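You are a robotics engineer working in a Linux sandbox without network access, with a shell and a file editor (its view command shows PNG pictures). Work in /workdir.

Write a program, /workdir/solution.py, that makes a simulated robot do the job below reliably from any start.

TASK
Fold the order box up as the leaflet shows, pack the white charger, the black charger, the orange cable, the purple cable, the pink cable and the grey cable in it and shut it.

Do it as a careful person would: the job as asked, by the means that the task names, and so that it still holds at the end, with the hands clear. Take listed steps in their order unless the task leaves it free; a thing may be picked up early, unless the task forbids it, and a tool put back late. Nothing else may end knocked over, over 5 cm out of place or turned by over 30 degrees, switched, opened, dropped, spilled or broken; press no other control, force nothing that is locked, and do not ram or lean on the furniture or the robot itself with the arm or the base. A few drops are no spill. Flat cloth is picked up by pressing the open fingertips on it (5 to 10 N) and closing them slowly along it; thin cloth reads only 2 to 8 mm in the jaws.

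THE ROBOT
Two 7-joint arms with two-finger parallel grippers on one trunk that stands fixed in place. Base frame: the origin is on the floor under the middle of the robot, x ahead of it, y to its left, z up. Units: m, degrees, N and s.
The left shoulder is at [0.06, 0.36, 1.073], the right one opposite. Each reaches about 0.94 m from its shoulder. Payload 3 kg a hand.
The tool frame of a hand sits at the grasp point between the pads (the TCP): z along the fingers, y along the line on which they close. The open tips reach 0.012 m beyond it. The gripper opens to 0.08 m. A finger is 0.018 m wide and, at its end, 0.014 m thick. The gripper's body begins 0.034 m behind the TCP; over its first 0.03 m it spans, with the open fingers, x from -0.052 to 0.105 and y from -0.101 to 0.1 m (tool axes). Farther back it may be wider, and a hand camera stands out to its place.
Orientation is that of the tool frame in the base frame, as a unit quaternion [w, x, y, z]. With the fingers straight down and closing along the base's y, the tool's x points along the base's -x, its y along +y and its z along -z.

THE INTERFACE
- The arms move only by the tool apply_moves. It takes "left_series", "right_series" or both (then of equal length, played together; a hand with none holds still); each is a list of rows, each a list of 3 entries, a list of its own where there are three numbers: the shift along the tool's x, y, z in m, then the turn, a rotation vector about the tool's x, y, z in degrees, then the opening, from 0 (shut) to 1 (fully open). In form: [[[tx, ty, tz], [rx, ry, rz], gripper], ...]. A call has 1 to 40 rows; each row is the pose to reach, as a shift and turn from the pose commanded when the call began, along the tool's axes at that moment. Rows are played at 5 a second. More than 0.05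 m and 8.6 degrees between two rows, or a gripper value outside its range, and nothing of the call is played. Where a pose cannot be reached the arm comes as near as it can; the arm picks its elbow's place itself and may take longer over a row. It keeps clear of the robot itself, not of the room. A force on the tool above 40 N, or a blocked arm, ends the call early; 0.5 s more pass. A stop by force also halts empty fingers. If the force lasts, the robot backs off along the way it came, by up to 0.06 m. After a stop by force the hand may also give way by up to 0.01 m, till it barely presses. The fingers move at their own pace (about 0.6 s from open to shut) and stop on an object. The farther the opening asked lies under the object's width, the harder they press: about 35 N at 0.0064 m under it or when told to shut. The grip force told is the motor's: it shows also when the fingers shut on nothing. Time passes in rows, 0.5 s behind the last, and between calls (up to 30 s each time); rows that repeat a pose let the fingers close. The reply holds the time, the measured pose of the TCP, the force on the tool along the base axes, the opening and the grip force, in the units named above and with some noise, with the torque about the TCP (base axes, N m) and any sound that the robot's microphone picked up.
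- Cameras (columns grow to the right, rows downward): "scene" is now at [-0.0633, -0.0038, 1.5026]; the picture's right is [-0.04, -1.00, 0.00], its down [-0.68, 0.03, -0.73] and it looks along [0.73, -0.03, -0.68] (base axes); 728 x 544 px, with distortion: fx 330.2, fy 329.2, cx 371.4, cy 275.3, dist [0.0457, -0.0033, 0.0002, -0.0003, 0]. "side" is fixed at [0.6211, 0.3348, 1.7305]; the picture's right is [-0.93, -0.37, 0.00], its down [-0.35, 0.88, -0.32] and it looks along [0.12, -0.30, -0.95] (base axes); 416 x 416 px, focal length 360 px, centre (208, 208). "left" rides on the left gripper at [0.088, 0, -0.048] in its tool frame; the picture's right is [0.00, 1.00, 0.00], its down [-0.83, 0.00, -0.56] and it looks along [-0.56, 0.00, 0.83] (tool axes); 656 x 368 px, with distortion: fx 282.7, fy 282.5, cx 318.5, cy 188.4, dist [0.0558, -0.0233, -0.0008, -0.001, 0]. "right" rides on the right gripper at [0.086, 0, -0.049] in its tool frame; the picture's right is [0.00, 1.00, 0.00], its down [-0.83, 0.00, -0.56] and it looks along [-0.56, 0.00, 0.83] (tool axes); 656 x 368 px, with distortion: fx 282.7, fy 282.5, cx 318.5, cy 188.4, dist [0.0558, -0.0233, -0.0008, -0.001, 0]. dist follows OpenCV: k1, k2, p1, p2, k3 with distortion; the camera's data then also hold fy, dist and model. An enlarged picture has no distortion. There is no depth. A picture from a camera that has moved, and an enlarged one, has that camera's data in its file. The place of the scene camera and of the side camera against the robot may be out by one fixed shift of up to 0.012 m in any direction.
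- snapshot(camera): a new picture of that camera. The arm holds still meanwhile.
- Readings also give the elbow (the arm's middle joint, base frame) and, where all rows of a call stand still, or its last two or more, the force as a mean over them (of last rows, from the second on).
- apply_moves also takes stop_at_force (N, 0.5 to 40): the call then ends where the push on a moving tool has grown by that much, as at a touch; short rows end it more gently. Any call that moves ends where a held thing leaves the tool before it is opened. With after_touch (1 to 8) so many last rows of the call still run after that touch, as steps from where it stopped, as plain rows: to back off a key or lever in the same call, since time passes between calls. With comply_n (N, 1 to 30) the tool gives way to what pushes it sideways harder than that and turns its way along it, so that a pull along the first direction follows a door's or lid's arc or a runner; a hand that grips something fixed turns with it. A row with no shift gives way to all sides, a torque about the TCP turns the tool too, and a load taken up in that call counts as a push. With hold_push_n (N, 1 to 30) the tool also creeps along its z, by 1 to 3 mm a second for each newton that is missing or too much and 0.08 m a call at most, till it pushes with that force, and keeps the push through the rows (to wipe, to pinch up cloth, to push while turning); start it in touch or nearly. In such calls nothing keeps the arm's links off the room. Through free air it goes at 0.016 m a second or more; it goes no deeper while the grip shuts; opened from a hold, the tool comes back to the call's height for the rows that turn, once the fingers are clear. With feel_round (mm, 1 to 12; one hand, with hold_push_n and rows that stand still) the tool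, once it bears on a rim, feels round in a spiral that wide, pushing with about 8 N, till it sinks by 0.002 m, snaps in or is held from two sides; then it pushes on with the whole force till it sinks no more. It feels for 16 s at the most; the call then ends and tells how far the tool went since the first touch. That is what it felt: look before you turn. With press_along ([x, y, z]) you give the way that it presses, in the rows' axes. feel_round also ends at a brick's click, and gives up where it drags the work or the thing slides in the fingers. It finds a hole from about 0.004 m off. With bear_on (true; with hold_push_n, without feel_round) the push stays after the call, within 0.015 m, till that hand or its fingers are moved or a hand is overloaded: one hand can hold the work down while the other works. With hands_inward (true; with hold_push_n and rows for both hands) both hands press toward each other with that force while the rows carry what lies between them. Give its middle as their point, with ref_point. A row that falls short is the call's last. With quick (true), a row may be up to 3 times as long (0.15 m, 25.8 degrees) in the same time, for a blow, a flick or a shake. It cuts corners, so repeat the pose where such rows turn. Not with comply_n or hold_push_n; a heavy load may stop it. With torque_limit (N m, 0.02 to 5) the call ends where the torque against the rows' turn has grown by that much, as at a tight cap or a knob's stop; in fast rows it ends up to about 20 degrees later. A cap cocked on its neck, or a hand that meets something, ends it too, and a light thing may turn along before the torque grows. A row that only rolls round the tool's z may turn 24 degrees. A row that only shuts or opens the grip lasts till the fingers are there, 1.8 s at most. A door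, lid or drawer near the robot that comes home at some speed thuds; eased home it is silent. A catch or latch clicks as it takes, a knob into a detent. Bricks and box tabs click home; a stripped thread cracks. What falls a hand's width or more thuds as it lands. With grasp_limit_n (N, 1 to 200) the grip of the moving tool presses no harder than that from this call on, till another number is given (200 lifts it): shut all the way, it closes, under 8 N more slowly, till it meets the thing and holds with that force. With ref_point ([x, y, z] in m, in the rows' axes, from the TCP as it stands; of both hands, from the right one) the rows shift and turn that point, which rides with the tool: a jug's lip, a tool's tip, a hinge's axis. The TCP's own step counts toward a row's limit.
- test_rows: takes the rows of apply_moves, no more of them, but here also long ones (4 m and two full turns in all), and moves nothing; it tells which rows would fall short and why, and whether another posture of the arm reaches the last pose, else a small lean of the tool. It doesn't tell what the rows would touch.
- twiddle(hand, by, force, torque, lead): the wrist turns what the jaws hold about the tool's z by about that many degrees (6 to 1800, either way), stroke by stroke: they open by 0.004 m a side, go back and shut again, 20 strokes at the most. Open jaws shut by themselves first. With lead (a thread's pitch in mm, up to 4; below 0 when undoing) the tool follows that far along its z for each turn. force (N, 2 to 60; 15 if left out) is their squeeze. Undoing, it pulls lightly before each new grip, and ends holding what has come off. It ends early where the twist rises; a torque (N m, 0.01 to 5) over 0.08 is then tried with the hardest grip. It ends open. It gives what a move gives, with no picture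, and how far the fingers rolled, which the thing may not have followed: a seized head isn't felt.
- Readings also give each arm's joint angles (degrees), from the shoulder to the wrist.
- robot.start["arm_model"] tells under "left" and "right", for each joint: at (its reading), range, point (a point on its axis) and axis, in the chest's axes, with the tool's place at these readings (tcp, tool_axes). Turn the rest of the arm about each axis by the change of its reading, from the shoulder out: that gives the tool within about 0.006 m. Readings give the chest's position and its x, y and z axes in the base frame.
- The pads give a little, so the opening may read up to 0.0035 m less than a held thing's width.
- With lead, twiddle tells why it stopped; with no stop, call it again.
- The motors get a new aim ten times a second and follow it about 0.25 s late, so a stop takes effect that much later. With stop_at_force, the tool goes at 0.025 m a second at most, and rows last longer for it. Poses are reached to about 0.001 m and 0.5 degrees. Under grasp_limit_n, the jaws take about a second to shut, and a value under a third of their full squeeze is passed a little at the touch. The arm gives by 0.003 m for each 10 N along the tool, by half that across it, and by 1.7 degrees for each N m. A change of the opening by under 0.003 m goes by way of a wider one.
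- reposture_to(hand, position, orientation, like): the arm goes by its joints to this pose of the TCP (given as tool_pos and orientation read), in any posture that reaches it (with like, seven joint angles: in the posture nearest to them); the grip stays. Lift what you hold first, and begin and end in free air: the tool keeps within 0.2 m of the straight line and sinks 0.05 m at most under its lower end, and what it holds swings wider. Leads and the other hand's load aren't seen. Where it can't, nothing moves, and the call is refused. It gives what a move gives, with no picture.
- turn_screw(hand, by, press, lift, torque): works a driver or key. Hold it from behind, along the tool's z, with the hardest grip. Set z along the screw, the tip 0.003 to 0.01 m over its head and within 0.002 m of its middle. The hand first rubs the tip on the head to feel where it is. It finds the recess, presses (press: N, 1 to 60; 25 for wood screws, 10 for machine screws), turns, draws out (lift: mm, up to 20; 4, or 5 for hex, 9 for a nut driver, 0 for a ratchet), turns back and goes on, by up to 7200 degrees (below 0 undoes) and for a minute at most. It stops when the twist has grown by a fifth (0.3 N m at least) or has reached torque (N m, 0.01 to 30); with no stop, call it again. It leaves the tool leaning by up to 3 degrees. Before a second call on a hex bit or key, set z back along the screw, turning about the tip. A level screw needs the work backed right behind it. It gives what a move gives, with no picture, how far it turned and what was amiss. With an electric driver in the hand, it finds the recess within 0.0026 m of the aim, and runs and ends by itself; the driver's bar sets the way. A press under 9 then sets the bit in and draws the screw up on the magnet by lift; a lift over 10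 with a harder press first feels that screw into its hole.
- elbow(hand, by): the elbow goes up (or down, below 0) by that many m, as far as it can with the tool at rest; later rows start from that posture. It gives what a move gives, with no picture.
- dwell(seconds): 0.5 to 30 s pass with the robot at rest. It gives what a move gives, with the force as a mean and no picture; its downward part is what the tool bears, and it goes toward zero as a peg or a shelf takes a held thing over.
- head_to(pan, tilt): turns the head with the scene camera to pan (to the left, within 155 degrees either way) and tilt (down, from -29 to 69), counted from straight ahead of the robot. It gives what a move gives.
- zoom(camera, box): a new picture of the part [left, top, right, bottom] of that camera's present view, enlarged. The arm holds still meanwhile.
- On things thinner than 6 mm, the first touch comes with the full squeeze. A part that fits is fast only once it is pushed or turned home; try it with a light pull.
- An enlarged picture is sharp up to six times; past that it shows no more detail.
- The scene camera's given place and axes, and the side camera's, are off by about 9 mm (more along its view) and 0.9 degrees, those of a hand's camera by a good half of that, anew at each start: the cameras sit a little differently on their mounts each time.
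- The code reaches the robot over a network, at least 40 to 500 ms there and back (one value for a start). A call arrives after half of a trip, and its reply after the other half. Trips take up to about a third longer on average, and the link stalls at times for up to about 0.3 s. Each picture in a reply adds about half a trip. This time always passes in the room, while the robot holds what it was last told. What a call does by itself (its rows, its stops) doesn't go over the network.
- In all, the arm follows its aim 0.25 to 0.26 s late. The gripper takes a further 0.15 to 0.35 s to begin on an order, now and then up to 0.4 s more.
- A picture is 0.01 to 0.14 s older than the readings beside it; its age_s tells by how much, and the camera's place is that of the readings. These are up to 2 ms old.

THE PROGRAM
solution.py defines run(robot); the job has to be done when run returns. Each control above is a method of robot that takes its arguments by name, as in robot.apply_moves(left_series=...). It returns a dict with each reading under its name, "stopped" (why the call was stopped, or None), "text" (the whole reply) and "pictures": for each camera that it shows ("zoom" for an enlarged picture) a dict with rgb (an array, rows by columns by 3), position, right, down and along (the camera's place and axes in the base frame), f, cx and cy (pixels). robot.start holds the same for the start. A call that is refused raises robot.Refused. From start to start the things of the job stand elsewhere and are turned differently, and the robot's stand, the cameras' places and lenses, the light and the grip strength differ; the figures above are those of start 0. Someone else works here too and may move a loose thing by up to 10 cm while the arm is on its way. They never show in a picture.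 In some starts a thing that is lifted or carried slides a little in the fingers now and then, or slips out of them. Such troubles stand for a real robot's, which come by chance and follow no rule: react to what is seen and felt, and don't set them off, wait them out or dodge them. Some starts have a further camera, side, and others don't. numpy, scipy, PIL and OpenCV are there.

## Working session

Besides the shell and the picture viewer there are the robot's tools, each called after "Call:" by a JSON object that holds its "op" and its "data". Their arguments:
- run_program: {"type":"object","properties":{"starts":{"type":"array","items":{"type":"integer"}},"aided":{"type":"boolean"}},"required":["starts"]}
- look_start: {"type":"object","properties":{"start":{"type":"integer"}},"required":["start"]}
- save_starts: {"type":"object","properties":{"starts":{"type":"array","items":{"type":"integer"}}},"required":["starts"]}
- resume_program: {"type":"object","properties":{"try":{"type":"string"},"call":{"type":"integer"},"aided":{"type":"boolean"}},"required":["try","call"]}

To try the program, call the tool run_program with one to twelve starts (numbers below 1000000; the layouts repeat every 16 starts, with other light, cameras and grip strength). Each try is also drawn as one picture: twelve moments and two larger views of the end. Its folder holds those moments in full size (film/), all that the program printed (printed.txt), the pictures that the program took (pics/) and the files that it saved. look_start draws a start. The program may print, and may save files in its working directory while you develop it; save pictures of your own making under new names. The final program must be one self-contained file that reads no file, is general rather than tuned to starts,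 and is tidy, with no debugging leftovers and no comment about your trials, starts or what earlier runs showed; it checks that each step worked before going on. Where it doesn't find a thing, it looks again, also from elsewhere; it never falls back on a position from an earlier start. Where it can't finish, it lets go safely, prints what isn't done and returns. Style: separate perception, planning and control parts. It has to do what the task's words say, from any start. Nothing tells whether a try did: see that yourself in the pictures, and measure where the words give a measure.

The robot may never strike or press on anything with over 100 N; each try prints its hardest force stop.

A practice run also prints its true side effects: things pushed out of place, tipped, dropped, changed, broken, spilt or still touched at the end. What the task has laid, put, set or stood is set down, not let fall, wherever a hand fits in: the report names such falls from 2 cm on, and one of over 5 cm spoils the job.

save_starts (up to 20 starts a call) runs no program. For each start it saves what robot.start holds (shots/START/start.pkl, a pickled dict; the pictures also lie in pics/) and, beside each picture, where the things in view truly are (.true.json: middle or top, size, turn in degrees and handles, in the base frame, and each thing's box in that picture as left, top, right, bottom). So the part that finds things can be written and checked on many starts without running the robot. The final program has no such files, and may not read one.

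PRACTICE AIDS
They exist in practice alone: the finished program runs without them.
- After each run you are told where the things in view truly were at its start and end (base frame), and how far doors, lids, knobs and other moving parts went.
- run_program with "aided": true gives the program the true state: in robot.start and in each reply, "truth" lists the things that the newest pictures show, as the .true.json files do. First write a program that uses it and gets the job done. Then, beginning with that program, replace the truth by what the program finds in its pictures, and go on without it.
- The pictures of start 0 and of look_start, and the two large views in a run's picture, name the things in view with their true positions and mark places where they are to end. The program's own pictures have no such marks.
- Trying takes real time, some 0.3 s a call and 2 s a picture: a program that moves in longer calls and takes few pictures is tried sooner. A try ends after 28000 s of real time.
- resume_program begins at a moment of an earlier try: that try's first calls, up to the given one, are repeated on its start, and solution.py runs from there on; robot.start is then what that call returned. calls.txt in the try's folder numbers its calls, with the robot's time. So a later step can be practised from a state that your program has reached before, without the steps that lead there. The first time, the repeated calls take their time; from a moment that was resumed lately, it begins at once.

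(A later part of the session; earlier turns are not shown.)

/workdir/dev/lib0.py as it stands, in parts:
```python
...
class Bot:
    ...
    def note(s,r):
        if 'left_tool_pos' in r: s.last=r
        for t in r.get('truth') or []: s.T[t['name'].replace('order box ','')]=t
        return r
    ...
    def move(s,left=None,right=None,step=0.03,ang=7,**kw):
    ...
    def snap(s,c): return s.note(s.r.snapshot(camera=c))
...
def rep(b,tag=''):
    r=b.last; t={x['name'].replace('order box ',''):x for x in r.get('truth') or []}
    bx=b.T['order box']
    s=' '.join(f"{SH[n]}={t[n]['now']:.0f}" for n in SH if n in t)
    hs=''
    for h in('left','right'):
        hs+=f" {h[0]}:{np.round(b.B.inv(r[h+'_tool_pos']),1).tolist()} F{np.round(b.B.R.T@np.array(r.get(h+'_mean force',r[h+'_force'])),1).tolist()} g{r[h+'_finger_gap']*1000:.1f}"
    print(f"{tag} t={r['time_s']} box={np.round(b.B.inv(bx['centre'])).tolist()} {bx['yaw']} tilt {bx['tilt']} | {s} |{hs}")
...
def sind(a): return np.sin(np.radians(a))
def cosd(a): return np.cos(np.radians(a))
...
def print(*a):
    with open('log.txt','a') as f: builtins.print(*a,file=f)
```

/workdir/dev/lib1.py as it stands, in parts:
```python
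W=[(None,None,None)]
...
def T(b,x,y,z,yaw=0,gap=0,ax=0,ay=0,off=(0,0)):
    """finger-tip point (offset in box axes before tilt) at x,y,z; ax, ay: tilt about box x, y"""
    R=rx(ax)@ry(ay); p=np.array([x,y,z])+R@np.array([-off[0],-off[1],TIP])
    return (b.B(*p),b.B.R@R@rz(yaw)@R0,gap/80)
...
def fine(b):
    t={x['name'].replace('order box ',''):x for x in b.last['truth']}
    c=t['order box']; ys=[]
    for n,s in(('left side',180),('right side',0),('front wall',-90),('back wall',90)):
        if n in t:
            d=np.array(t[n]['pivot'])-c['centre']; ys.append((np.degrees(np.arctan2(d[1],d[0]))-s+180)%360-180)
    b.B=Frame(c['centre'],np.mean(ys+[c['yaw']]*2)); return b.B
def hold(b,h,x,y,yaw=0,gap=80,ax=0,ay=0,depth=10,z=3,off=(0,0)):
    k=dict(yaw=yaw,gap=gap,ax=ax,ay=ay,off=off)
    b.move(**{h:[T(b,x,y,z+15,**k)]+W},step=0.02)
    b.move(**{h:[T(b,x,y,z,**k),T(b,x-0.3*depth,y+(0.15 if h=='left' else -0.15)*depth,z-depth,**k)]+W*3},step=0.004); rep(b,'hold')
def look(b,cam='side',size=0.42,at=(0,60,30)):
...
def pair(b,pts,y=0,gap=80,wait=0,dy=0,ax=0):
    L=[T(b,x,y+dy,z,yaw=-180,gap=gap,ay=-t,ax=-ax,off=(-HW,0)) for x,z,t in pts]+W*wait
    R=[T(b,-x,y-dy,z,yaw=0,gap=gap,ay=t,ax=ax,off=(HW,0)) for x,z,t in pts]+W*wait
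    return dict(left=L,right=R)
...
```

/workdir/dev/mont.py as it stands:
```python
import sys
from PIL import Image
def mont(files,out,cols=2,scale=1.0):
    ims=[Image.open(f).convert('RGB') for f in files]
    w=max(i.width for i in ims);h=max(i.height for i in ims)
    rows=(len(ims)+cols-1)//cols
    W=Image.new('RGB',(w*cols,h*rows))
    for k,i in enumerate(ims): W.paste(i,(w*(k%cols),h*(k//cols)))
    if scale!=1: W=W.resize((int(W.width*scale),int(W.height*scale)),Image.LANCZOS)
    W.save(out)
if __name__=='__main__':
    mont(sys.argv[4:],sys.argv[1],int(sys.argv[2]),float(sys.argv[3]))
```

View /workdir/runs/015_start2/film.png

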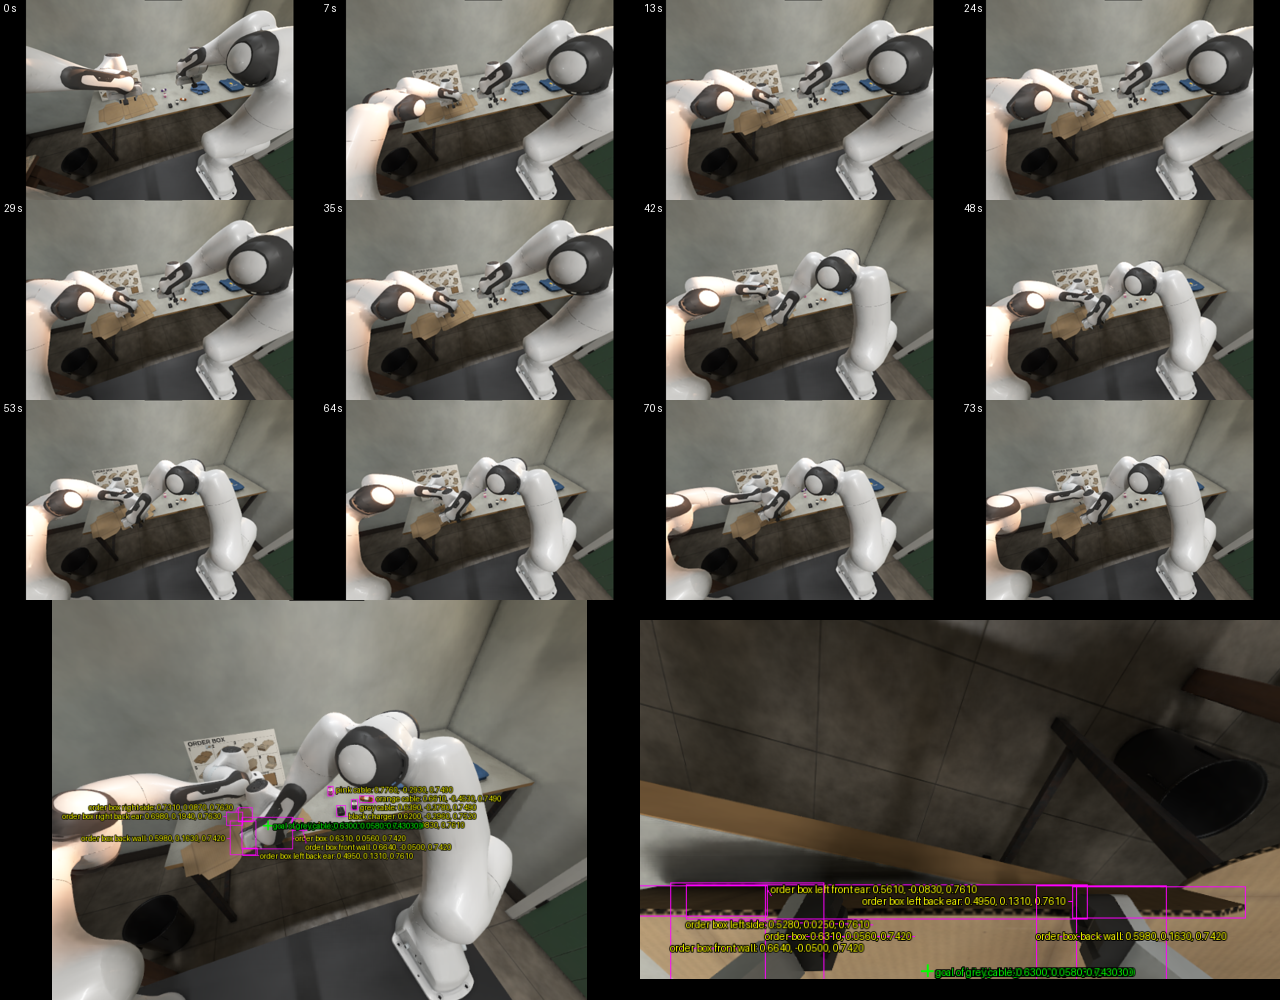

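```bash
cd /workdir; cut -c1-420 runs/015_start2/calls.txt | sed -n '20,44p'
```

```text
20 33.8 s apply_moves
21 35.2 s apply_moves
22 36.4 s apply_moves
23 42.3 s apply_moves
24 42.4 s zoom
25 43.8 s apply_moves
26 45.6 s apply_moves
27 47.5 s apply_moves
28 49.1 s apply_moves
29 50.7 s apply_moves
30 52.7 s apply_moves
31 54.2 s apply_moves
32 55.8 s apply_moves
33 57.4 s apply_moves
34 59.0 s apply_moves
35 59.0 s zoom
36 60.8 s apply_moves
37 62.6 s apply_moves
38 64.4 s apply_moves
39 66.6 s apply_moves
40 68.8 s apply_moves
41 69.6 s apply_moves
42 69.7 s zoom
43 71.9 s apply_moves
44 72.0 s test_rows
```

```bash
cd /workdir; cat > dev/e6.py <<'E'
def run(robot):
    b=Bot(robot); fine(b)
    b.snap('left');b.snap('right')
    k=dict(y=0,dy=35)
    def arc(a,r=40):
        if a<=90: return (91.5+50*cosd(a)+1.5*sind(a),min(40,45*sind(a)),-10)
        return (91.5+r*cosd(a)+1.5*sind(a),1.5+r*sind(a)-1.5*cosd(a),-10-min(a-90,40)*0.5)
    def J(): print('   J',b.last['left_joint angles'],b.last['right_joint angles'])
    b.move(**pair(b,[(127,36,-10)],wait=3,**k),step=0.005); rep(b,'st');J()
    for top,dw in ((95,30),(95,0),(95,0),(120,0),(135,0),(150,0),(165,0),(178,0),(178,20)):
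        r=b.move(**pair(b,[arc(a) for a in np.linspace(70,top,6)],wait=3,**k),step=0.008); rep(b,f'a{top}');J()
        if dw: b.note(robot.dwell(seconds=dw)); b.note(robot.dwell(seconds=2)); rep(b,'dwell')
        if top>160: look(b)
        r=b.move(**pair(b,[arc(a) for a in np.linspace(top,58,6)],wait=3,**k),step=0.008); rep(b,f'rel')
E
cat dev/lib0.py dev/lib1.py dev/e6.py > solution.py
```

```text
(no output)
```

Call:
{"op": "resume_program", "data": {"try": "015_start2", "call": 43, "aided": true}}

```text
start 2: the program ran to its end; ended at 185 s after 29 calls; force stops 5, the hardest at 53 N; side effects: order box right side is still touched; order box left side is still touched; order box left front ear is still touched; picture: runs/016_start2/film.png
truly, at the start (base frame, m): order box middle [0.726, 0.013, 0.741], turned 8.0 degrees; white charger middle [0.91, -0.201, 0.752], turned -64.0 degrees; order box inside top [0.725, 0.014, 0.743], turned 8.0 degrees; black charger middle [0.62, -0.296, 0.752], turned -2.0 degrees; orange cable middle [0.661, -0.453, 0.749], turned -118.0 degrees; purple cable middle [0.867, -0.306, 0.749], turned -79.0 degrees; pink cable middle [0.776, -0.293, 0.749], turned 168.0 degrees; grey cable middle [0.639, -0.378, 0.749], turned 163.0 degrees; order box left back ear middle [0.595, 0.106, 0.741], turned to 0.0 degrees (shut 90.0, open 0.0); order box left side middle [0.61, -0.004, 0.741], turned to 0.0 degrees (shut 90.0, open 0.0); order box left lid wing middle [0.589, 0.217, 0.741], turned to 0.0 degrees (shut 90.0, open 0.0); order box left front ear middle [0.626, -0.115, 0.741], turned to -0.0 degrees (shut 90.0, open 0.0); order box back wall middle [0.71, 0.123, 0.741], turned to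 -0.0 degrees (shut 90.0, open 0.0); order box lid middle [0.695, 0.229, 0.741], turned to 0.0 degrees (shut 90.0, open 0.0); order box inner wall middle [0.75, -0.154, 0.741], turned to -0.0 degrees (shut 90.0, open 0.0); order box front wall middle [0.742, -0.098, 0.741], turned to -0.0 degrees (shut 90.0, open 0.0)
truly, at the end (base frame, m): order box middle [0.635, 0.062, 0.741], turned 20.0 degrees; white charger middle [0.91, -0.201, 0.752], turned -64.0 degrees; order box inside top [0.634, 0.063, 0.743], turned 20.0 degrees; black charger middle [0.62, -0.296, 0.752], turned -2.0 degrees; orange cable middle [0.661, -0.453, 0.749], turned -118.0 degrees; purple cable middle [0.867, -0.306, 0.749], turned -79.0 degrees; pink cable middle [0.776, -0.293, 0.749], turned 168.0 degrees; grey cable middle [0.639, -0.378, 0.749], turned 163.0 degrees; order box right side middle [0.701, 0.086, 0.756], turned to 144.2 degrees (shut 90.0, open 0.0); order box left side middle [0.567, 0.037, 0.757], turned to 142.3 degrees (shut 90.0, open 0.0); order box left front ear middle [0.601, -0.069, 0.763], turned to -16.3 degrees (shut 90.0, open 0.0); order box right back ear middle [0.67, 0.191, 0.764], turned to -21.0 degrees (shut 90.0, open 0.0); order box front wall middle [0.673, -0.044, 0.742], turned to 0.5 degrees (shut 90.0, open 0.0); order box back wall middle [0.596, 0.167, 0.741], turned to 0.0 degrees (shut 90.0, open 0.0); order box wall top middle [0.683, -0.07, 0.742], turned to -0.0 degrees (shut 90.0, open 0.0); order box right front ear middle [0.745, -0.016, 0.764], turned to -19.6 degrees (shut 90.0, open 0.0)
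truly, parts that move: order box left back ear turns from 90 (shut) to 0 (open) degrees: 0 at the start, -5.8 to 0.3 on the way, -5.8 at the end; order box left side turns from 90 (shut) to 0 (open) degrees: 0 at the start, -1.7 to 145.1 on the way, 142.3 at the end; order box left lid wing turns from 90 (shut) to 0 (open) degrees: 0 at the start, 0 to 0.1 on the way, 0.1 at the end; order box left front ear turns from 90 (shut) to 0 (open) degrees: -0 at the start, -19.3 to 0.3 on the way, -16.3 at the end; order box back wall turns from 90 (shut) to 0 (open) degrees: -0 at the start, -1.5 to 0.3 on the way, 0 at the end; order box lid turns from 90 (shut) to 0 (open) degrees: 0 at the start, -0.1 to 0 on the way, 0 at the end; order box inner wall turns from 90 (shut) to 0 (open) degrees: -0 at the start, -0 to -0 on the way, -0 at the end; order box front wall turns from 90 (shut) to 0 (open) degrees: -0 at the start, -0.1 to 0.5 on the way, 0.5 at the end
```

```bash
cd /workdir; cat $(ls -d runs/* | tail -1)/log.txt
```

```text
st t=75.7 box=[0.0, 0.0, 2.0] 17.0 tilt 0 | LS=50 RS=58 LFE=0 RFE=-0 LBE=0 RBE=0 FW=-0 BW=-0 | l:[137.0, 36.3, 46.7] F[-0.1, 0.1, -0.0] g80.1 r:[-139.2, -34.7, 46.1] F[-0.1, -0.3, 0.3] g79.7
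   J [-17.7, 80.4, 64.5, 64.3, -60.7, 77.3, -124.1] [31.3, 30.2, 4.0, 128.2, -23.4, 13.2, 39.8]
a95 t=78.5 box=[3.0, 0.0, 3.0] 17.0 tilt 0 | LS=89 RS=99 LFE=0 RFE=-0 LBE=0 RBE=0 FW=0 BW=-0 | l:[101.0, 34.2, 50.3] F[3.0, -0.1, -0.0] g80.1 r:[-101.7, -35.3, 52.0] F[-3.3, 0.1, -0.4] g79.7
   J [-21.8, 79.3, 66.7, 73.3, -60.9, 77.0, -119.7] [30.8, 32.8, 3.5, 122.6, -23.4, 13.6, 38.5]
dwell t=111.6 box=[3.0, 0.0, 3.0] 17.0 tilt 0 | LS=89 RS=99 LFE=0 RFE=-0 LBE=0 RBE=0 FW=0 BW=-0 | l:[101.0, 34.2, 50.3] F[3.2, 0.0, -0.1] g80.1 r:[-101.7, -35.3, 52.0] F[-3.3, 0.3, -0.2] g79.7
rel t=114.0 box=[3.0, 0.0, 2.0] 17.0 tilt 0 | LS=54 RS=61 LFE=0 RFE=-0 LBE=0 RBE=0 FW=0 BW=-0 | l:[129.9, 34.5, 49.4] F[0.6, -0.0, 0.3] g80.1 r:[-128.7, -34.1, 48.2] F[-0.7, -0.2, 0.2] g79.7
a95 t=116.6 box=[4.0, -0.0, 4.0] 18.0 tilt 0 | LS=89 RS=101 LFE=0 RFE=-0 LBE=0 RBE=0 FW=0 BW=-0 | l:[101.1, 35.7, 50.5] F[3.2, -0.1, -0.2] g80.1 r:[-100.4, -34.5, 51.4] F[-3.3, 0.1, -0.3] g79.7
   J [-21.8, 78.5, 65.8, 73.7, -59.8, 76.4, -119.8] [30.8, 33.1, 3.6, 122.2, -23.2, 13.8, 38.1]
rel t=119.0 box=[2.0, -1.0, 1.0] 17.0 tilt 0 | LS=54 RS=62 LFE=0 RFE=-0 LBE=0 RBE=0 FW=0 BW=0 | l:[128.1, 36.0, 48.9] F[0.6, 0.1, -0.3] g80.1 r:[-130.0, -34.1, 49.2] F[-0.5, 0.2, -0.2] g79.7
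a95 t=121.5 box=[4.0, -0.0, 4.0] 17.0 tilt 1 | LS=88 RS=102 LFE=0 RFE=-0 LBE=0 RBE=0 FW=0 BW=-0 | l:[100.3, 36.0, 51.7] F[2.7, -0.1, -0.1] g80.1 r:[-101.7, -34.7, 52.0] F[-3.0, 0.3, -0.4] g79.7
   J [-21.9, 78.6, 66.1, 73.7, -59.9, 76.9, -119.8] [31.3, 32.8, 3.1, 122.6, -23.2, 13.5, 38.6]
rel t=123.9 box=[2.0, 1.0, 1.0] 18.0 tilt 0 | LS=54 RS=61 LFE=0 RFE=-0 LBE=0 RBE=0 FW=0 BW=0 | l:[129.5, 35.8, 48.7] F[1.0, -0.0, 0.5] g80.1 r:[-130.1, -34.7, 49.1] F[-0.7, 0.2, -0.0] g79.7
a120 t=126.9 box=[6.0, 2.0, 1.0] 18.0 tilt 0 | LS=109 RS=129 LFE=0 RFE=-0 RBE=0 FW=0 WT=0 BW=0 | l:[84.7, 36.4, 44.0] F[3.6, 0.2, 0.4] g80.1 r:[-87.2, -34.7, 45.7] F[-3.8, -0.2, 1.4] g79.6
   J [-18.0, 83.1, 67.5, 63.2, -52.0, 87.1, -125.0] [50.2, 37.3, -18.1, 124.1, -31.6, -4.5, 52.5]
rel t=130.1 box=[4.0, 2.0, 2.0] 17.0 tilt 0 | LS=56 RS=67 LFE=0 RFE=-0 LBE=0 RBE=0 FW=0 BW=-0 | l:[129.3, 34.9, 50.4] F[-0.1, -0.1, -0.1] g80.1 r:[-130.9, -33.7, 47.6] F[0.2, -0.0, -0.0] g79.7
a135 t=133.6 box=[5.0, 3.0, 1.0] 18.0 tilt 0 | LS=127 RS=138 LFE=0 RFE=-3 RBE=-5 FW=0 WT=0 BW=0 | l:[78.4, 35.5, 38.9] F[5.0, 0.0, 4.6] g79.8 r:[-78.1, -33.9, 38.8] F[-3.7, -0.5, 1.2] g79.6
   J [-15.4, 85.0, 67.2, 57.6, -48.5, 91.2, -127.7] [59.3, 42.5, -28.3, 122.7, -34.1, -11.7, 60.2]
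rel t=137.0 box=[3.0, 2.0, 2.0] 17.0 tilt 0 | LS=66 RS=75 LFE=0 RFE=-1 LBE=0 RBE=-1 FW=0 BW=-0 | l:[128.9, 34.9, 49.4] F[0.2, -0.0, 0.0] g79.9 r:[-130.5, -32.2, 49.7] F[-0.1, 0.1, -0.1] g79.8
a150 t=140.6 box=[3.0, 3.0, 1.0] 18.0 tilt 0 | LS=140 RS=143 LFE=-8 RFE=-11 RBE=-16 FW=-0 WT=0 BW=0 | l:[74.8, 35.3, 34.9] F[9.2, 0.7, 11.4] g79.9 r:[-74.2, -33.4, 32.5] F[-10.4, -3.2, 7.6] g78.9
   J [-15.6, 84.9, 66.6, 58.5, -48.0, 90.5, -127.2] [60.0, 44.6, -30.3, 120.5, -40.6, -12.6, 67.6]
rel t=143.9 box=[4.0, 3.0, 1.0] 18.0 tilt 0 | LS=74 RS=80 LFE=-1 RFE=-1 LBE=-1 RBE=-4 FW=0 BW=-0 | l:[128.7, 35.3, 49.3] F[0.1, -0.0, 0.0] g80.0 r:[-129.7, -34.7, 48.8] F[-0.3, 0.2, 0.0] g79.8
a165 t=147.7 box=[2.0, 4.0, 1.0] 18.0 tilt 0 | LS=145 RS=146 LFE=-18 RFE=-18 RBE=-26 FW=0 WT=0 BW=0 | l:[72.3, 36.7, 32.5] F[10.8, 3.8, 24.4] g79.7 r:[-70.5, -33.5, 31.4] F[-20.4, -4.2, 23.7] g79.1
   J [-16.6, 85.3, 67.3, 59.9, -49.0, 90.0, -126.5] [60.3, 45.8, -31.8, 118.2, -47.8, -12.7, 74.8]
rel t=151.5 box=[2.0, 4.0, 1.0] 17.0 tilt 0 | LS=81 RS=84 LFE=-5 RFE=-8 LBE=-6 RBE=-11 FW=0 BW=0 | l:[129.3, 35.7, 47.4] F[0.2, 0.2, 0.1] g80.1 r:[-129.4, -34.0, 48.6] F[-0.3, -0.1, -0.3] g79.7
   STOP stopped in row 14 (right hand): the force on the tool passed its limit at 47 N (the readings are from after th
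a178 t=154.8 box=[3.0, 2.0, 1.0] 19.0 tilt 0 | LS=141 RS=142 LFE=-13 RFE=-16 RBE=-18 FW=0 WT=0 BW=0 | l:[74.9, 35.2, 34.2] F[3.9, 0.9, 3.5] g79.7 r:[-71.9, -33.7, 34.2] F[-3.4, 0.0, 6.4] g79.4
   J [-15.4, 83.6, 64.5, 59.2, -45.8, 89.2, -127.4] [61.1, 46.1, -33.9, 117.1, -55.9, -13.9, 83.1]
   STOP stopped in row 5 (right hand): the force on the tool passed its limit at 53 N (the readings are from after the
rel t=156.3 box=[4.0, 3.0, 1.0] 19.0 tilt 0 | LS=144 RS=145 LFE=-18 RFE=-21 RBE=-23 FW=0 WT=0 BW=0 | l:[74.7, 35.5, 32.7] F[3.4, 2.2, 9.1] g79.3 r:[-68.3, -32.5, 33.8] F[-5.2, 1.0, 6.1] g79.4
   STOP stopped in row 18 (right hand): the force on the tool passed its limit at 51 N (the readings are from after th
a178 t=160.4 box=[4.0, 4.0, 1.0] 20.0 tilt 0 | LS=141 RS=143 LFE=-12 RFE=-16 RBE=-17 FW=0 WT=-0 BW=0 | l:[77.5, 37.4, 32.8] F[2.8, 2.7, 3.2] g79.6 r:[-72.0, -35.6, 32.3] F[-2.9, -1.9, 6.8] g79.5
   J [-15.6, 82.8, 63.0, 59.8, -44.2, 87.8, -127.9] [58.9, 46.1, -32.9, 114.7, -65.9, -13.3, 91.5]
dwell t=183.6 box=[4.0, 4.0, 1.0] 20.0 tilt 0 | LS=141 RS=142 LFE=-14 RFE=-16 RBE=-20 FW=0 WT=-0 BW=0 | l:[77.7, 37.3, 32.8] F[2.8, 1.6, 4.6] g79.6 r:[-71.9, -35.5, 32.2] F[-3.2, -0.8, 7.1] g79.5
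   STOP stopped in row 4 (right hand): the force on the tool passed its limit at 46 N (the readings are from after the
rel t=185.1 box=[6.0, 5.0, 1.0] 20.0 tilt 0 | LS=142 RS=144 LFE=-16 RFE=-20 RBE=-21 FW=0 WT=-0 BW=0 | l:[77.9, 36.3, 32.0] F[4.1, -1.8, 4.5] g79.2 r:[-69.5, -35.4, 32.5] F[-3.4, -0.7, 6.7] g79.5
```

```bash
cd /workdir; grep -n "151.5" runs/016_start2/calls.txt; cat >> dev/lib1.py <<'E'
def ear(b,h,sx,sy,yaw0,top=145,r=38,z=25,gap=14):
    def P(a,z=z,g=gap):
        u=np.array([-sx*sind(a),sy*cosd(a)]); n=np.array([sx*cosd(a),sy*sind(a)])
        p=np.array([sx*94,sy*83.3])+r*u-n*(gap/2-1.5)*min(1,max(a,0)/20)
        return T(b,p[0],p[1],z,yaw=yaw0+sx*sy*a,gap=g)
    b.move(**{h:[P(0,75,40),W[0]]})
    b.move(**{h:[P(0,z,40),P(0)]},step=0.015); rep(b,'ear0')
    b.move(**{h:[P(a) for a in np.linspace(8,90,11)]},ang=8.4); rep(b,'ear90')
    b.move(**{h:[P(a) for a in np.linspace(97,top,8)]+W*2},ang=8.4); rep(b,'eartop')
    b.move(**{h:[P(a) for a in np.linspace(top-7,84,8)]+[P(84,z,30),P(84,75,30)]},ang=8.4); rep(b,'earrel')
E
cat > dev/e7.py <<'E'
def run(robot):
    b=Bot(robot); fine(b)
    b.snap('left');b.snap('right')
    b.move(**pair(b,[(130,80,0)],dy=35))
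    b.move(left=[T(b,0,190,70,yaw=-90,gap=80)],right=[T(b,-100,-120,80,yaw=-90,gap=40)]); fine(b); rep(b)
    hold(b,'left',0,190,yaw=-90,depth=7)
    ear(b,'right',-1,-1,-90,140)
    ear(b,'right',1,-1,90,140)
    look(b)
    b.move(left=[T(b,0,190,75,yaw=-90,gap=80)],right=[T(b,0,-165,75,yaw=90,gap=80)]); fine(b); rep(b)
    hold(b,'right',0,-165,yaw=90,depth=7)
    ear(b,'left',-1,1,-90,150)
    ear(b,'left',1,1,-90,150)
    look(b)
    b.move(left=[T(b,0,150,100,yaw=-90,gap=0)],right=[T(b,0,-165,100,yaw=90,gap=80)]); fine(b); rep(b)
    look(b);b.snap('left');b.snap('right')
E
cat dev/lib0.py dev/lib1.py dev/e7.py > solution.py
```

```text
64:64 151.5 s apply_moves
```

```bash
cd /workdir; ls runs | tail -3; tail -22 solution.py; grep -c "def ear" solution.py
```

```text
014_start2
015_start2
016_start2
        return T(b,p[0],p[1],z,yaw=yaw0+sx*sy*a,gap=g)
    b.move(**{h:[P(0,75,40),W[0]]})
    b.move(**{h:[P(0,z,40),P(0)]},step=0.015); rep(b,'ear0')
    b.move(**{h:[P(a) for a in np.linspace(8,90,11)]},ang=8.4); rep(b,'ear90')
    b.move(**{h:[P(a) for a in np.linspace(97,top,8)]+W*2},ang=8.4); rep(b,'eartop')
    b.move(**{h:[P(a) for a in np.linspace(top-7,84,8)]+[P(84,z,30),P(84,75,30)]},ang=8.4); rep(b,'earrel')
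def run(robot):
    b=Bot(robot); fine(b)
    b.snap('left');b.snap('right')
    b.move(**pair(b,[(130,80,0)],dy=35))
    b.move(left=[T(b,0,190,70,yaw=-90,gap=80)],right=[T(b,-100,-120,80,yaw=-90,gap=40)]); fine(b); rep(b)
    hold(b,'left',0,190,yaw=-90,depth=7)
    ear(b,'right',-1,-1,-90,140)
    ear(b,'right',1,-1,90,140)
    look(b)
    b.move(left=[T(b,0,190,75,yaw=-90,gap=80)],right=[T(b,0,-165,75,yaw=90,gap=80)]); fine(b); rep(b)
    hold(b,'right',0,-165,yaw=90,depth=7)
    ear(b,'left',-1,1,-90,150)
    ear(b,'left',1,1,-90,150)
    look(b)
    b.move(left=[T(b,0,150,100,yaw=-90,gap=0)],right=[T(b,0,-165,100,yaw=90,gap=80)]); fine(b); rep(b)
    look(b);b.snap('left');b.snap('right')
1
```

Call:
{"op": "resume_program", "data": {"try": "016_start2", "call": 64, "aided": true}}

```text
start 2: the program ran to its end; ended at 227 s after 36 calls; force stops 0; side effects: none; picture: runs/017_start2/film.png
truly, at the start (base frame, m): order box middle [0.726, 0.013, 0.741], turned 8.0 degrees; white charger middle [0.91, -0.201, 0.752], turned -64.0 degrees; order box inside top [0.725, 0.014, 0.743], turned 8.0 degrees; black charger middle [0.62, -0.296, 0.752], turned -2.0 degrees; orange cable middle [0.661, -0.453, 0.749], turned -118.0 degrees; purple cable middle [0.867, -0.306, 0.749], turned -79.0 degrees; pink cable middle [0.776, -0.293, 0.749], turned 168.0 degrees; grey cable middle [0.639, -0.378, 0.749], turned 163.0 degrees; order box left back ear middle [0.595, 0.106, 0.741], turned to 0.0 degrees (shut 90.0, open 0.0); order box left side middle [0.61, -0.004, 0.741], turned to 0.0 degrees (shut 90.0, open 0.0); order box left lid wing middle [0.589, 0.217, 0.741], turned to 0.0 degrees (shut 90.0, open 0.0); order box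 left front ear middle [0.626, -0.115, 0.741], turned to -0.0 degrees (shut 90.0, open 0.0); order box back wall middle [0.71, 0.123, 0.741], turned to -0.0 degrees (shut 90.0, open 0.0); order box lid middle [0.695, 0.229, 0.741], turned to 0.0 degrees (shut 90.0, open 0.0); order box inner wall middle [0.75, -0.154, 0.741], turned to -0.0 degrees (shut 90.0, open 0.0); order box front wall middle [0.742, -0.098, 0.741], turned to -0.0 degrees (shut 90.0, open 0.0)
truly, at the end (base frame, m): order box middle [0.631, 0.06, 0.742], turned 17.0 degrees; white charger middle [0.91, -0.201, 0.752], turned -64.0 degrees; order box inside top [0.631, 0.062, 0.743], turned 17.0 degrees; black charger middle [0.62, -0.296, 0.752], turned -2.0 degrees; orange cable middle [0.661, -0.453, 0.749], turned -118.0 degrees; purple cable middle [0.867, -0.306, 0.749], turned -79.0 degrees; pink cable middle [0.776, -0.293, 0.749], turned 168.0 degrees; grey cable middle [0.639, -0.378, 0.749], turned 163.0 degrees; order box inner wall middle [0.682, -0.1, 0.742], turned to 0.2 degrees (shut 90.0, open 0.0); order box wall top middle [0.673, -0.074, 0.742], turned to -0.2 degrees (shut 90.0, open 0.0); order box back wall middle [0.598, 0.167, 0.742], turned to -0.1 degrees (shut 90.0, open 0.0); order box front wall middle [0.665, -0.047, 0.742], turned to 0.0 degrees (shut 90.0, open 0.0); order box right back ear middle [0.675, 0.169, 0.774], turned to 74.7 degrees (shut 90.0, open 0.0); order box left back ear middle [0.532, 0.124, 0.775], turned to 74.5 degrees (shut 90.0, open 0.0); order box left front ear middle [0.587, -0.051, 0.775], turned to 71.1 degrees (shut 90.0, open 0.0); order box right front ear middle [0.729, -0.007, 0.774], turned to 70.9 degrees (shut 90.0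, open 0.0)
truly, parts that move: order box left back ear turns from 90 (shut) to 0 (open) degrees: 0 at the start, -5.8 to 143.3 on the way, 74.5 at the end; order box left side turns from 90 (shut) to 0 (open) degrees: 0 at the start, 0 to 145.1 on the way, 68.3 at the end; order box left lid wing turns from 90 (shut) to 0 (open) degrees: 0 at the start, 0 to 0.1 on the way, 0.1 at the end; order box left front ear turns from 90 (shut) to 0 (open) degrees: -0 at the start, -19.3 to 138.2 on the way, 71.1 at the end; order box back wall turns from 90 (shut) to 0 (open) degrees: -0 at the start, -0.2 to 0.1 on the way, -0.1 at the end; order box lid turns from 90 (shut) to 0 (open) degrees: 0 at the start, 0 to 0.1 on the way, 0 at the end; order box inner wall turns from 90 (shut) to 0 (open) degrees: -0 at the start, -0 to 0.3 on the way, 0.2 at the end; order box front wall turns from 90 (shut) to 0 (open) degrees: -0 at the start, -0.1 to 0.1 on the way, 0 at the end
```

```bash
cd /workdir; cat $(ls -d runs/* | tail -1)/log.txt
```

```text
 t=156.1 box=[0.0, 0.0, 1.0] 17.0 tilt 0 | LS=81 LFE=-5 LBE=-6 FW=0 WT=0 BW=0 LID=-0 LW=0 RW=0 | l:[-1.2, 189.3, 81.1] F[0.4, 0.4, 0.1] g80.1 r:[-100.0, -120.4, 91.4] F[-0.5, 0.3, 0.7] g39.8
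hold t=159.8 box=[0.0, 0.0, 2.0] 17.0 tilt 0 | LFE=-5 LBE=-6 RBE=-11 FW=0 BW=-0 LID=0 LW=0 RW=0 FL=0 | l:[-0.4, 188.8, 15.0] F[0.4, -1.1, 14.3] g80.1 r:[-100.1, -120.5, 91.4] F[0.3, -0.1, -0.1] g39.8
ear0 t=163.2 box=[0.0, 0.0, 2.0] 17.0 tilt 0 | LS=81 LFE=-4 FW=0 WT=0 IW=0 BW=-0 LID=0 LW=0 RW=0 | l:[-0.4, 188.8, 15.0] F[0.1, -1.5, 13.9] g80.1 r:[-96.1, -120.9, 37.3] F[1.5, 0.4, -0.8] g13.5
ear90 t=165.9 box=[0.0, 0.0, 2.0] 17.0 tilt 0 | LS=87 LFE=89 FW=0 WT=0 IW=0 BW=-0 LID=0 LW=0 RW=0 | l:[-0.5, 188.8, 15.0] F[0.4, -1.8, 12.3] g80.1 r:[-57.1, -78.2, 36.5] F[-0.4, -0.9, 0.3] g13.9
eartop t=168.5 box=[0.0, 0.0, 2.0] 17.0 tilt 0 | LS=73 LFE=138 RBE=-11 FW=0 WT=0 BW=-0 LID=0 LW=0 RW=0 | l:[-0.5, 188.8, 15.0] F[0.4, -1.1, 14.0] g80.1 r:[-75.7, -51.0, 37.6] F[0.4, -0.4, 0.1] g13.7
earrel t=171.7 box=[0.0, 0.0, 2.0] 17.0 tilt 0 | LS=73 LFE=71 RBE=-11 FW=-0 WT=0 BW=-0 LID=0 LW=0 RW=0 | l:[-0.5, 188.8, 15.0] F[0.7, -2.1, 13.2] g80.1 r:[-57.5, -81.7, 86.4] F[0.2, -0.6, 0.0] g29.7
ear0 t=178.3 box=[0.0, 0.0, 2.0] 17.0 tilt 0 | RS=84 RFE=-3 FW=-0 WT=0 IW=0 BW=-0 LID=0 LW=0 RW=0 | l:[-0.5, 188.8, 15.0] F[-0.4, -0.7, 13.7] g80.1 r:[92.5, -120.9, 36.3] F[1.4, -0.0, -0.2] g13.9
ear90 t=181.1 box=[0.0, 0.0, 2.0] 17.0 tilt 0 | RS=87 RFE=90 FW=-0 WT=0 IW=0 BW=-0 LID=0 LW=0 RW=0 | l:[-0.6, 188.8, 15.0] F[0.1, -1.3, 13.4] g80.1 r:[55.1, -77.7, 36.9] F[0.8, -1.3, 0.9] g13.9
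eartop t=183.7 box=[0.0, 0.0, 2.0] 17.0 tilt 0 | RS=77 RFE=137 LBE=-6 FW=-0 WT=0 BW=-0 LID=0 LW=0 RW=0 | l:[-0.6, 188.8, 15.0] F[0.4, -1.0, 14.4] g80.1 r:[72.5, -50.4, 37.2] F[-0.6, -0.2, -0.0] g13.9
earrel t=186.8 box=[0.0, 0.0, 2.0] 17.0 tilt 0 | RS=77 RFE=71 LBE=-6 FW=-0 WT=0 BW=-0 LID=0 LW=0 RW=0 | l:[-0.6, 188.9, 15.0] F[0.4, -0.3, 15.5] g80.1 r:[57.4, -82.5, 86.4] F[-0.5, -0.0, -0.5] g29.7
 t=190.0 box=[0.0, 0.0, 2.0] 17.0 tilt 0 | LFE=71 RFE=71 FW=-0 WT=0 IW=0 BW=-0 LID=0 RW=0 | l:[1.5, 189.6, 88.5] F[-0.1, 0.9, 0.1] g80.1 r:[1.7, -165.7, 87.1] F[-0.7, 0.5, 0.2] g79.9
hold t=193.8 box=[0.0, 0.0, 2.0] 17.0 tilt 0 | LFE=71 RFE=71 FW=-0 WT=0 IW=0 BW=-0 LID=0 RW=0 | l:[1.1, 189.7, 88.5] F[0.1, 0.1, 0.0] g80.1 r:[-0.9, -165.4, 15.1] F[-3.5, -0.3, 13.3] g79.8
ear0 t=197.7 box=[0.0, 0.0, 1.0] 17.0 tilt 0 | LFE=71 RFE=71 LBE=3 FW=-0 WT=-0 IW=0 BW=0 LW=0 | l:[-94.2, 122.3, 38.2] F[-0.3, 0.8, 0.3] g14.5 r:[-0.8, -165.5, 15.1] F[-3.5, -0.9, 14.3] g79.8
ear90 t=200.4 box=[1.0, -0.0, 2.0] 17.0 tilt 0 | LS=86 LFE=71 RFE=71 LBE=88 FW=-0 WT=-0 IW=0 BW=-0 | l:[-56.4, 79.0, 38.2] F[0.4, -0.5, 0.3] g14.6 r:[-0.7, -165.4, 15.1] F[-3.4, 0.0, 13.3] g79.8
eartop t=203.0 box=[0.0, 0.0, 2.0] 18.0 tilt 0 | LS=60 LFE=71 RFE=71 LBE=143 FW=-0 WT=-0 IW=0 BW=-0 | l:[-81.1, 47.8, 38.3] F[2.5, -1.0, 0.2] g14.6 r:[-0.7, -165.4, 15.1] F[-3.3, -0.3, 13.0] g79.8
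earrel t=207.6 box=[0.0, 0.0, 2.0] 18.0 tilt 0 | LS=68 LFE=71 RFE=71 LBE=74 FW=0 WT=-0 IW=0 BW=-0 | l:[-55.7, 83.0, 90.2] F[0.6, -0.6, -0.4] g30.1 r:[-0.7, -165.4, 15.1] F[-1.1, 1.2, 14.0] g79.8
ear0 t=213.1 box=[0.0, 0.0, 1.0] 18.0 tilt 0 | LFE=71 RFE=71 RBE=-1 FW=-0 WT=-0 IW=0 BW=0 RW=0 | l:[94.3, 121.3, 38.0] F[0.7, 0.1, 0.3] g14.3 r:[-0.6, -165.4, 15.1] F[-1.2, 1.0, 12.4] g79.8
ear90 t=215.9 box=[0.0, 0.0, 2.0] 18.0 tilt 0 | RS=86 LFE=71 RFE=71 RBE=90 FW=0 WT=-0 IW=0 BW=-0 | l:[56.6, 77.8, 39.3] F[0.2, 2.1, 0.0] g14.4 r:[-0.6, -165.4, 15.1] F[-1.3, 1.3, 12.3] g79.8
eartop t=218.5 box=[1.0, -0.0, 2.0] 17.0 tilt 0 | RS=65 LFE=71 RFE=71 RBE=143 FW=-0 WT=-0 IW=0 BW=0 | l:[78.8, 47.0, 39.3] F[-0.7, -0.4, 0.5] g14.3 r:[-0.6, -165.5, 15.1] F[-1.0, 1.2, 12.5] g79.8
earrel t=223.1 box=[1.0, -0.0, 2.0] 17.0 tilt 0 | RS=71 LFE=71 RFE=71 RBE=75 FW=0 WT=-0 IW=0 BW=-0 | l:[55.6, 81.4, 88.6] F[-1.1, 0.4, 0.0] g30.3 r:[-0.6, -165.5, 15.1] F[0.3, 1.3, 12.0] g79.8
 t=226.7 box=[0.0, 0.0, 2.0] 17.0 tilt 0 | LFE=71 RFE=71 LBE=74 RBE=75 FW=0 WT=-0 IW=0 BW=-0 | l:[0.4, 149.6, 113.0] F[1.4, -1.0, -1.5] g0.0 r:[0.4, -166.1, 111.1] F[-0.5, -0.3, -0.1] g79.9
```

```bash
cd /workdir; tail -5 runs/017_start2/calls.txt; python dev/mont.py pics/a.png 2 1.0 $(ls runs/017_start2/pics/*.png | tail -4)
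cat > dev/e8.py <<'E'
def run(robot):
    b=Bot(robot); fine(b)
    b.snap('left');b.snap('right')
    Y=82
    b.move(left=[T(b,0,Y,100,yaw=-90),T(b,0,Y,25,yaw=-90)],right=[T(b,0,-230,60,gap=50),T(b,0,-235,15,gap=50)]); rep(b,'over')
    for z in (12,8,5,2,-1,-4,-7):
        r=b.move(left=[T(b,min(0,0.2*(z-5)),Y,z,yaw=-90)]+W*3,step=0.004); rep(b,f'z{z}')
        if r['left_mean force'][2]>22 or r['stopped']: break
    b.snap('right')
    g=50
    P=lambda y,z,t=0: T(b,0,y,z,gap=g,ax=t,off=(0,g/2+TH))
    b.move(right=[P(-195,-0.7,-5),W[0],P(-186,-0.7,-5)]+W*3,step=0.003); rep(b,'pre')
    arc=lambda a,r=99,t=0: P(-86.5-r*cosd(a),r*sind(a),t)
    b.move(right=[arc(a,t=-5) for a in (3,6,9)]+W*3); rep(b,'up')
    b.move(right=[arc(a) for a in (13,17,21,25,30)]+W*3); rep(b,'30')
    b.move(right=[arc(a,92,(a-30)/4) for a in range(35,61,5)]+W*3); rep(b,'60')
    b.move(right=[arc(a,90,(a-30)/4) for a in range(65,91,5)]+W*3); rep(b,'90')
    b.snap('left');b.snap('right')
    def Q(yL,yT,z,t):
        gap=(yL-yT)/cosd(t)
        return T(b,0,yL,z,gap=gap,ax=t,off=(0,gap/2))
    for q in ((-90,-135,85,15),(-76,-125,76,15),(-62,-112,67,15),(-53,-104,56,15),(-53,-98,41,15),(-63,-90,29,10),(-72,-89,24,5),(-78,-88,22,0)):
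        r=b.move(right=[Q(*q)]+W*4,step=0.004); rep(b,f'q{q}')
        b.snap('right')
    b.move(right=[(None,None,0)]+W*4); rep(b,'pinch')
    b.move(right=[(None,None,0.4)]+W*4); rep(b,'open')
    b.move(right=[T(b,0,-83,70,gap=32),T(b,0,-150,100,gap=32)],left=[T(b,0,Y,30,yaw=-90),T(b,0,Y,100,yaw=-90)]); rep(b,'end')
    b.snap('left');b.snap('right')
E
cat dev/lib0.py dev/lib1.py dev/e8.py > solution.py
```

```text
96 223.2 s zoom
97 226.7 s apply_moves
98 226.8 s zoom
99 226.9 s snapshot
100 227.0 s snapshot
```

View /workdir/pics/a.png

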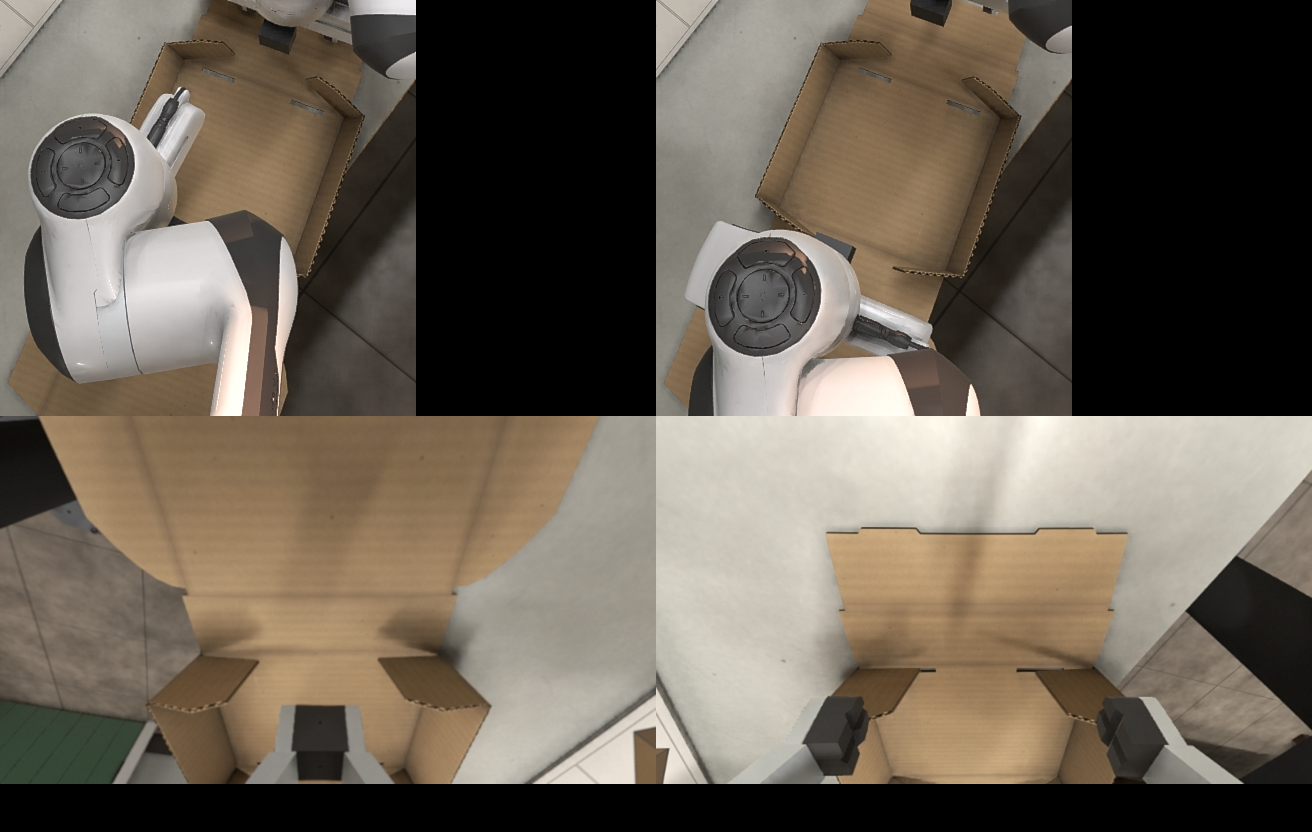

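Call:
{"op": "resume_program", "data": {"try": "017_start2", "call": 100, "aided": true}}

```text
start 2: the program ran to its end; ended at 275 s after 37 calls; force stops 0; side effects: none; picture: runs/018_start2/film.png
truly, at the start (base frame, m): order box middle [0.726, 0.013, 0.741], turned 8.0 degrees; white charger middle [0.91, -0.201, 0.752], turned -64.0 degrees; order box inside top [0.725, 0.014, 0.743], turned 8.0 degrees; black charger middle [0.62, -0.296, 0.752], turned -2.0 degrees; orange cable middle [0.661, -0.453, 0.749], turned -118.0 degrees; purple cable middle [0.867, -0.306, 0.749], turned -79.0 degrees; pink cable middle [0.776, -0.293, 0.749], turned 168.0 degrees; grey cable middle [0.639, -0.378, 0.749], turned 163.0 degrees; order box left back ear middle [0.595, 0.106, 0.741], turned to 0.0 degrees (shut 90.0, open 0.0); order box left side middle [0.61, -0.004, 0.741], turned to 0.0 degrees (shut 90.0, open 0.0); order box left lid wing middle [0.589, 0.217, 0.741], turned to 0.0 degrees (shut 90.0, open 0.0); order box left front ear middle [0.626, -0.115, 0.741], turned to -0.0 degrees (shut 90.0, open 0.0); order box back wall middle [0.71, 0.123, 0.741], turned to -0.0 degrees (shut 90.0, open 0.0); order box lid middle [0.695, 0.229, 0.741], turned to 0.0 degrees (shut 90.0, open 0.0); order box inner wall middle [0.75, -0.154, 0.741], turned to -0.0 degrees (shut 90.0, open 0.0); order box front wall middle [0.742, -0.098, 0.741], turned to -0.0 degrees (shut 90.0, open 0.0)
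truly, at the end (base frame, m): order box middle [0.631, 0.059, 0.741], turned 18.0 degrees; white charger middle [0.91, -0.201, 0.752], turned -64.0 degrees; order box inside top [0.631, 0.061, 0.743], turned 18.0 degrees; black charger middle [0.62, -0.296, 0.752], turned -2.0 degrees; orange cable middle [0.661, -0.453, 0.749], turned -118.0 degrees; purple cable middle [0.867, -0.306, 0.749], turned -79.0 degrees; pink cable middle [0.776, -0.293, 0.749], turned 168.0 degrees; grey cable middle [0.639, -0.378, 0.749], turned 163.0 degrees; order box inner wall middle [0.682, -0.1, 0.752], turned to 2.0 degrees (shut 90.0, open 0.0); order box right back ear middle [0.674, 0.168, 0.774], turned to 74.8 degrees (shut 90.0, open 0.0); order box left back ear middle [0.533, 0.123, 0.774], turned to 74.5 degrees (shut 90.0, open 0.0); order box wall top middle [0.674, -0.074, 0.744], turned to 12.8 degrees (shut 90.0, open 0.0); order box back wall middle [0.597, 0.166, 0.742], turned to 0.4 degrees (shut 90.0, open 0.0); order box front wall middle [0.665, -0.047, 0.742], turned to 1.9 degrees (shut 90.0, open 0.0); order box right front ear middle [0.729, -0.007, 0.774], turned to 70.8 degrees (shut 90.0, open 0.0); order box left front ear middle [0.589, -0.051, 0.774], turned to 71.1 degrees (shut 90.0, open 0.0)
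truly, parts that move: order box left back ear turns from 90 (shut) to 0 (open) degrees: 0 at the start, -5.8 to 143.3 on the way, 74.5 at the end; order box left side turns from 90 (shut) to 0 (open) degrees: 0 at the start, 0 to 86.6 on the way, 69.9 at the end; order box left lid wing turns from 90 (shut) to 0 (open) degrees: 0 at the start, 0 to 0.1 on the way, 0.1 at the end; order box left front ear turns from 90 (shut) to 0 (open) degrees: -0 at the start, -5.1 to 138.2 on the way, 71.1 at the end; order box back wall turns from 90 (shut) to 0 (open) degrees: -0 at the start, -0.1 to 0.5 on the way, 0.4 at the end; order box lid turns from 90 (shut) to 0 (open) degrees: 0 at the start, 0 to 0.1 on the way, 0 at the end; order box inner wall turns from 90 (shut) to 0 (open) degrees: -0 at the start, -0 to 12.5 on the way, 2 at the end; order box front wall turns from 90 (shut) to 0 (open) degrees: -0 at the start, -0.1 to 17 on the way, 1.9 at the end
```

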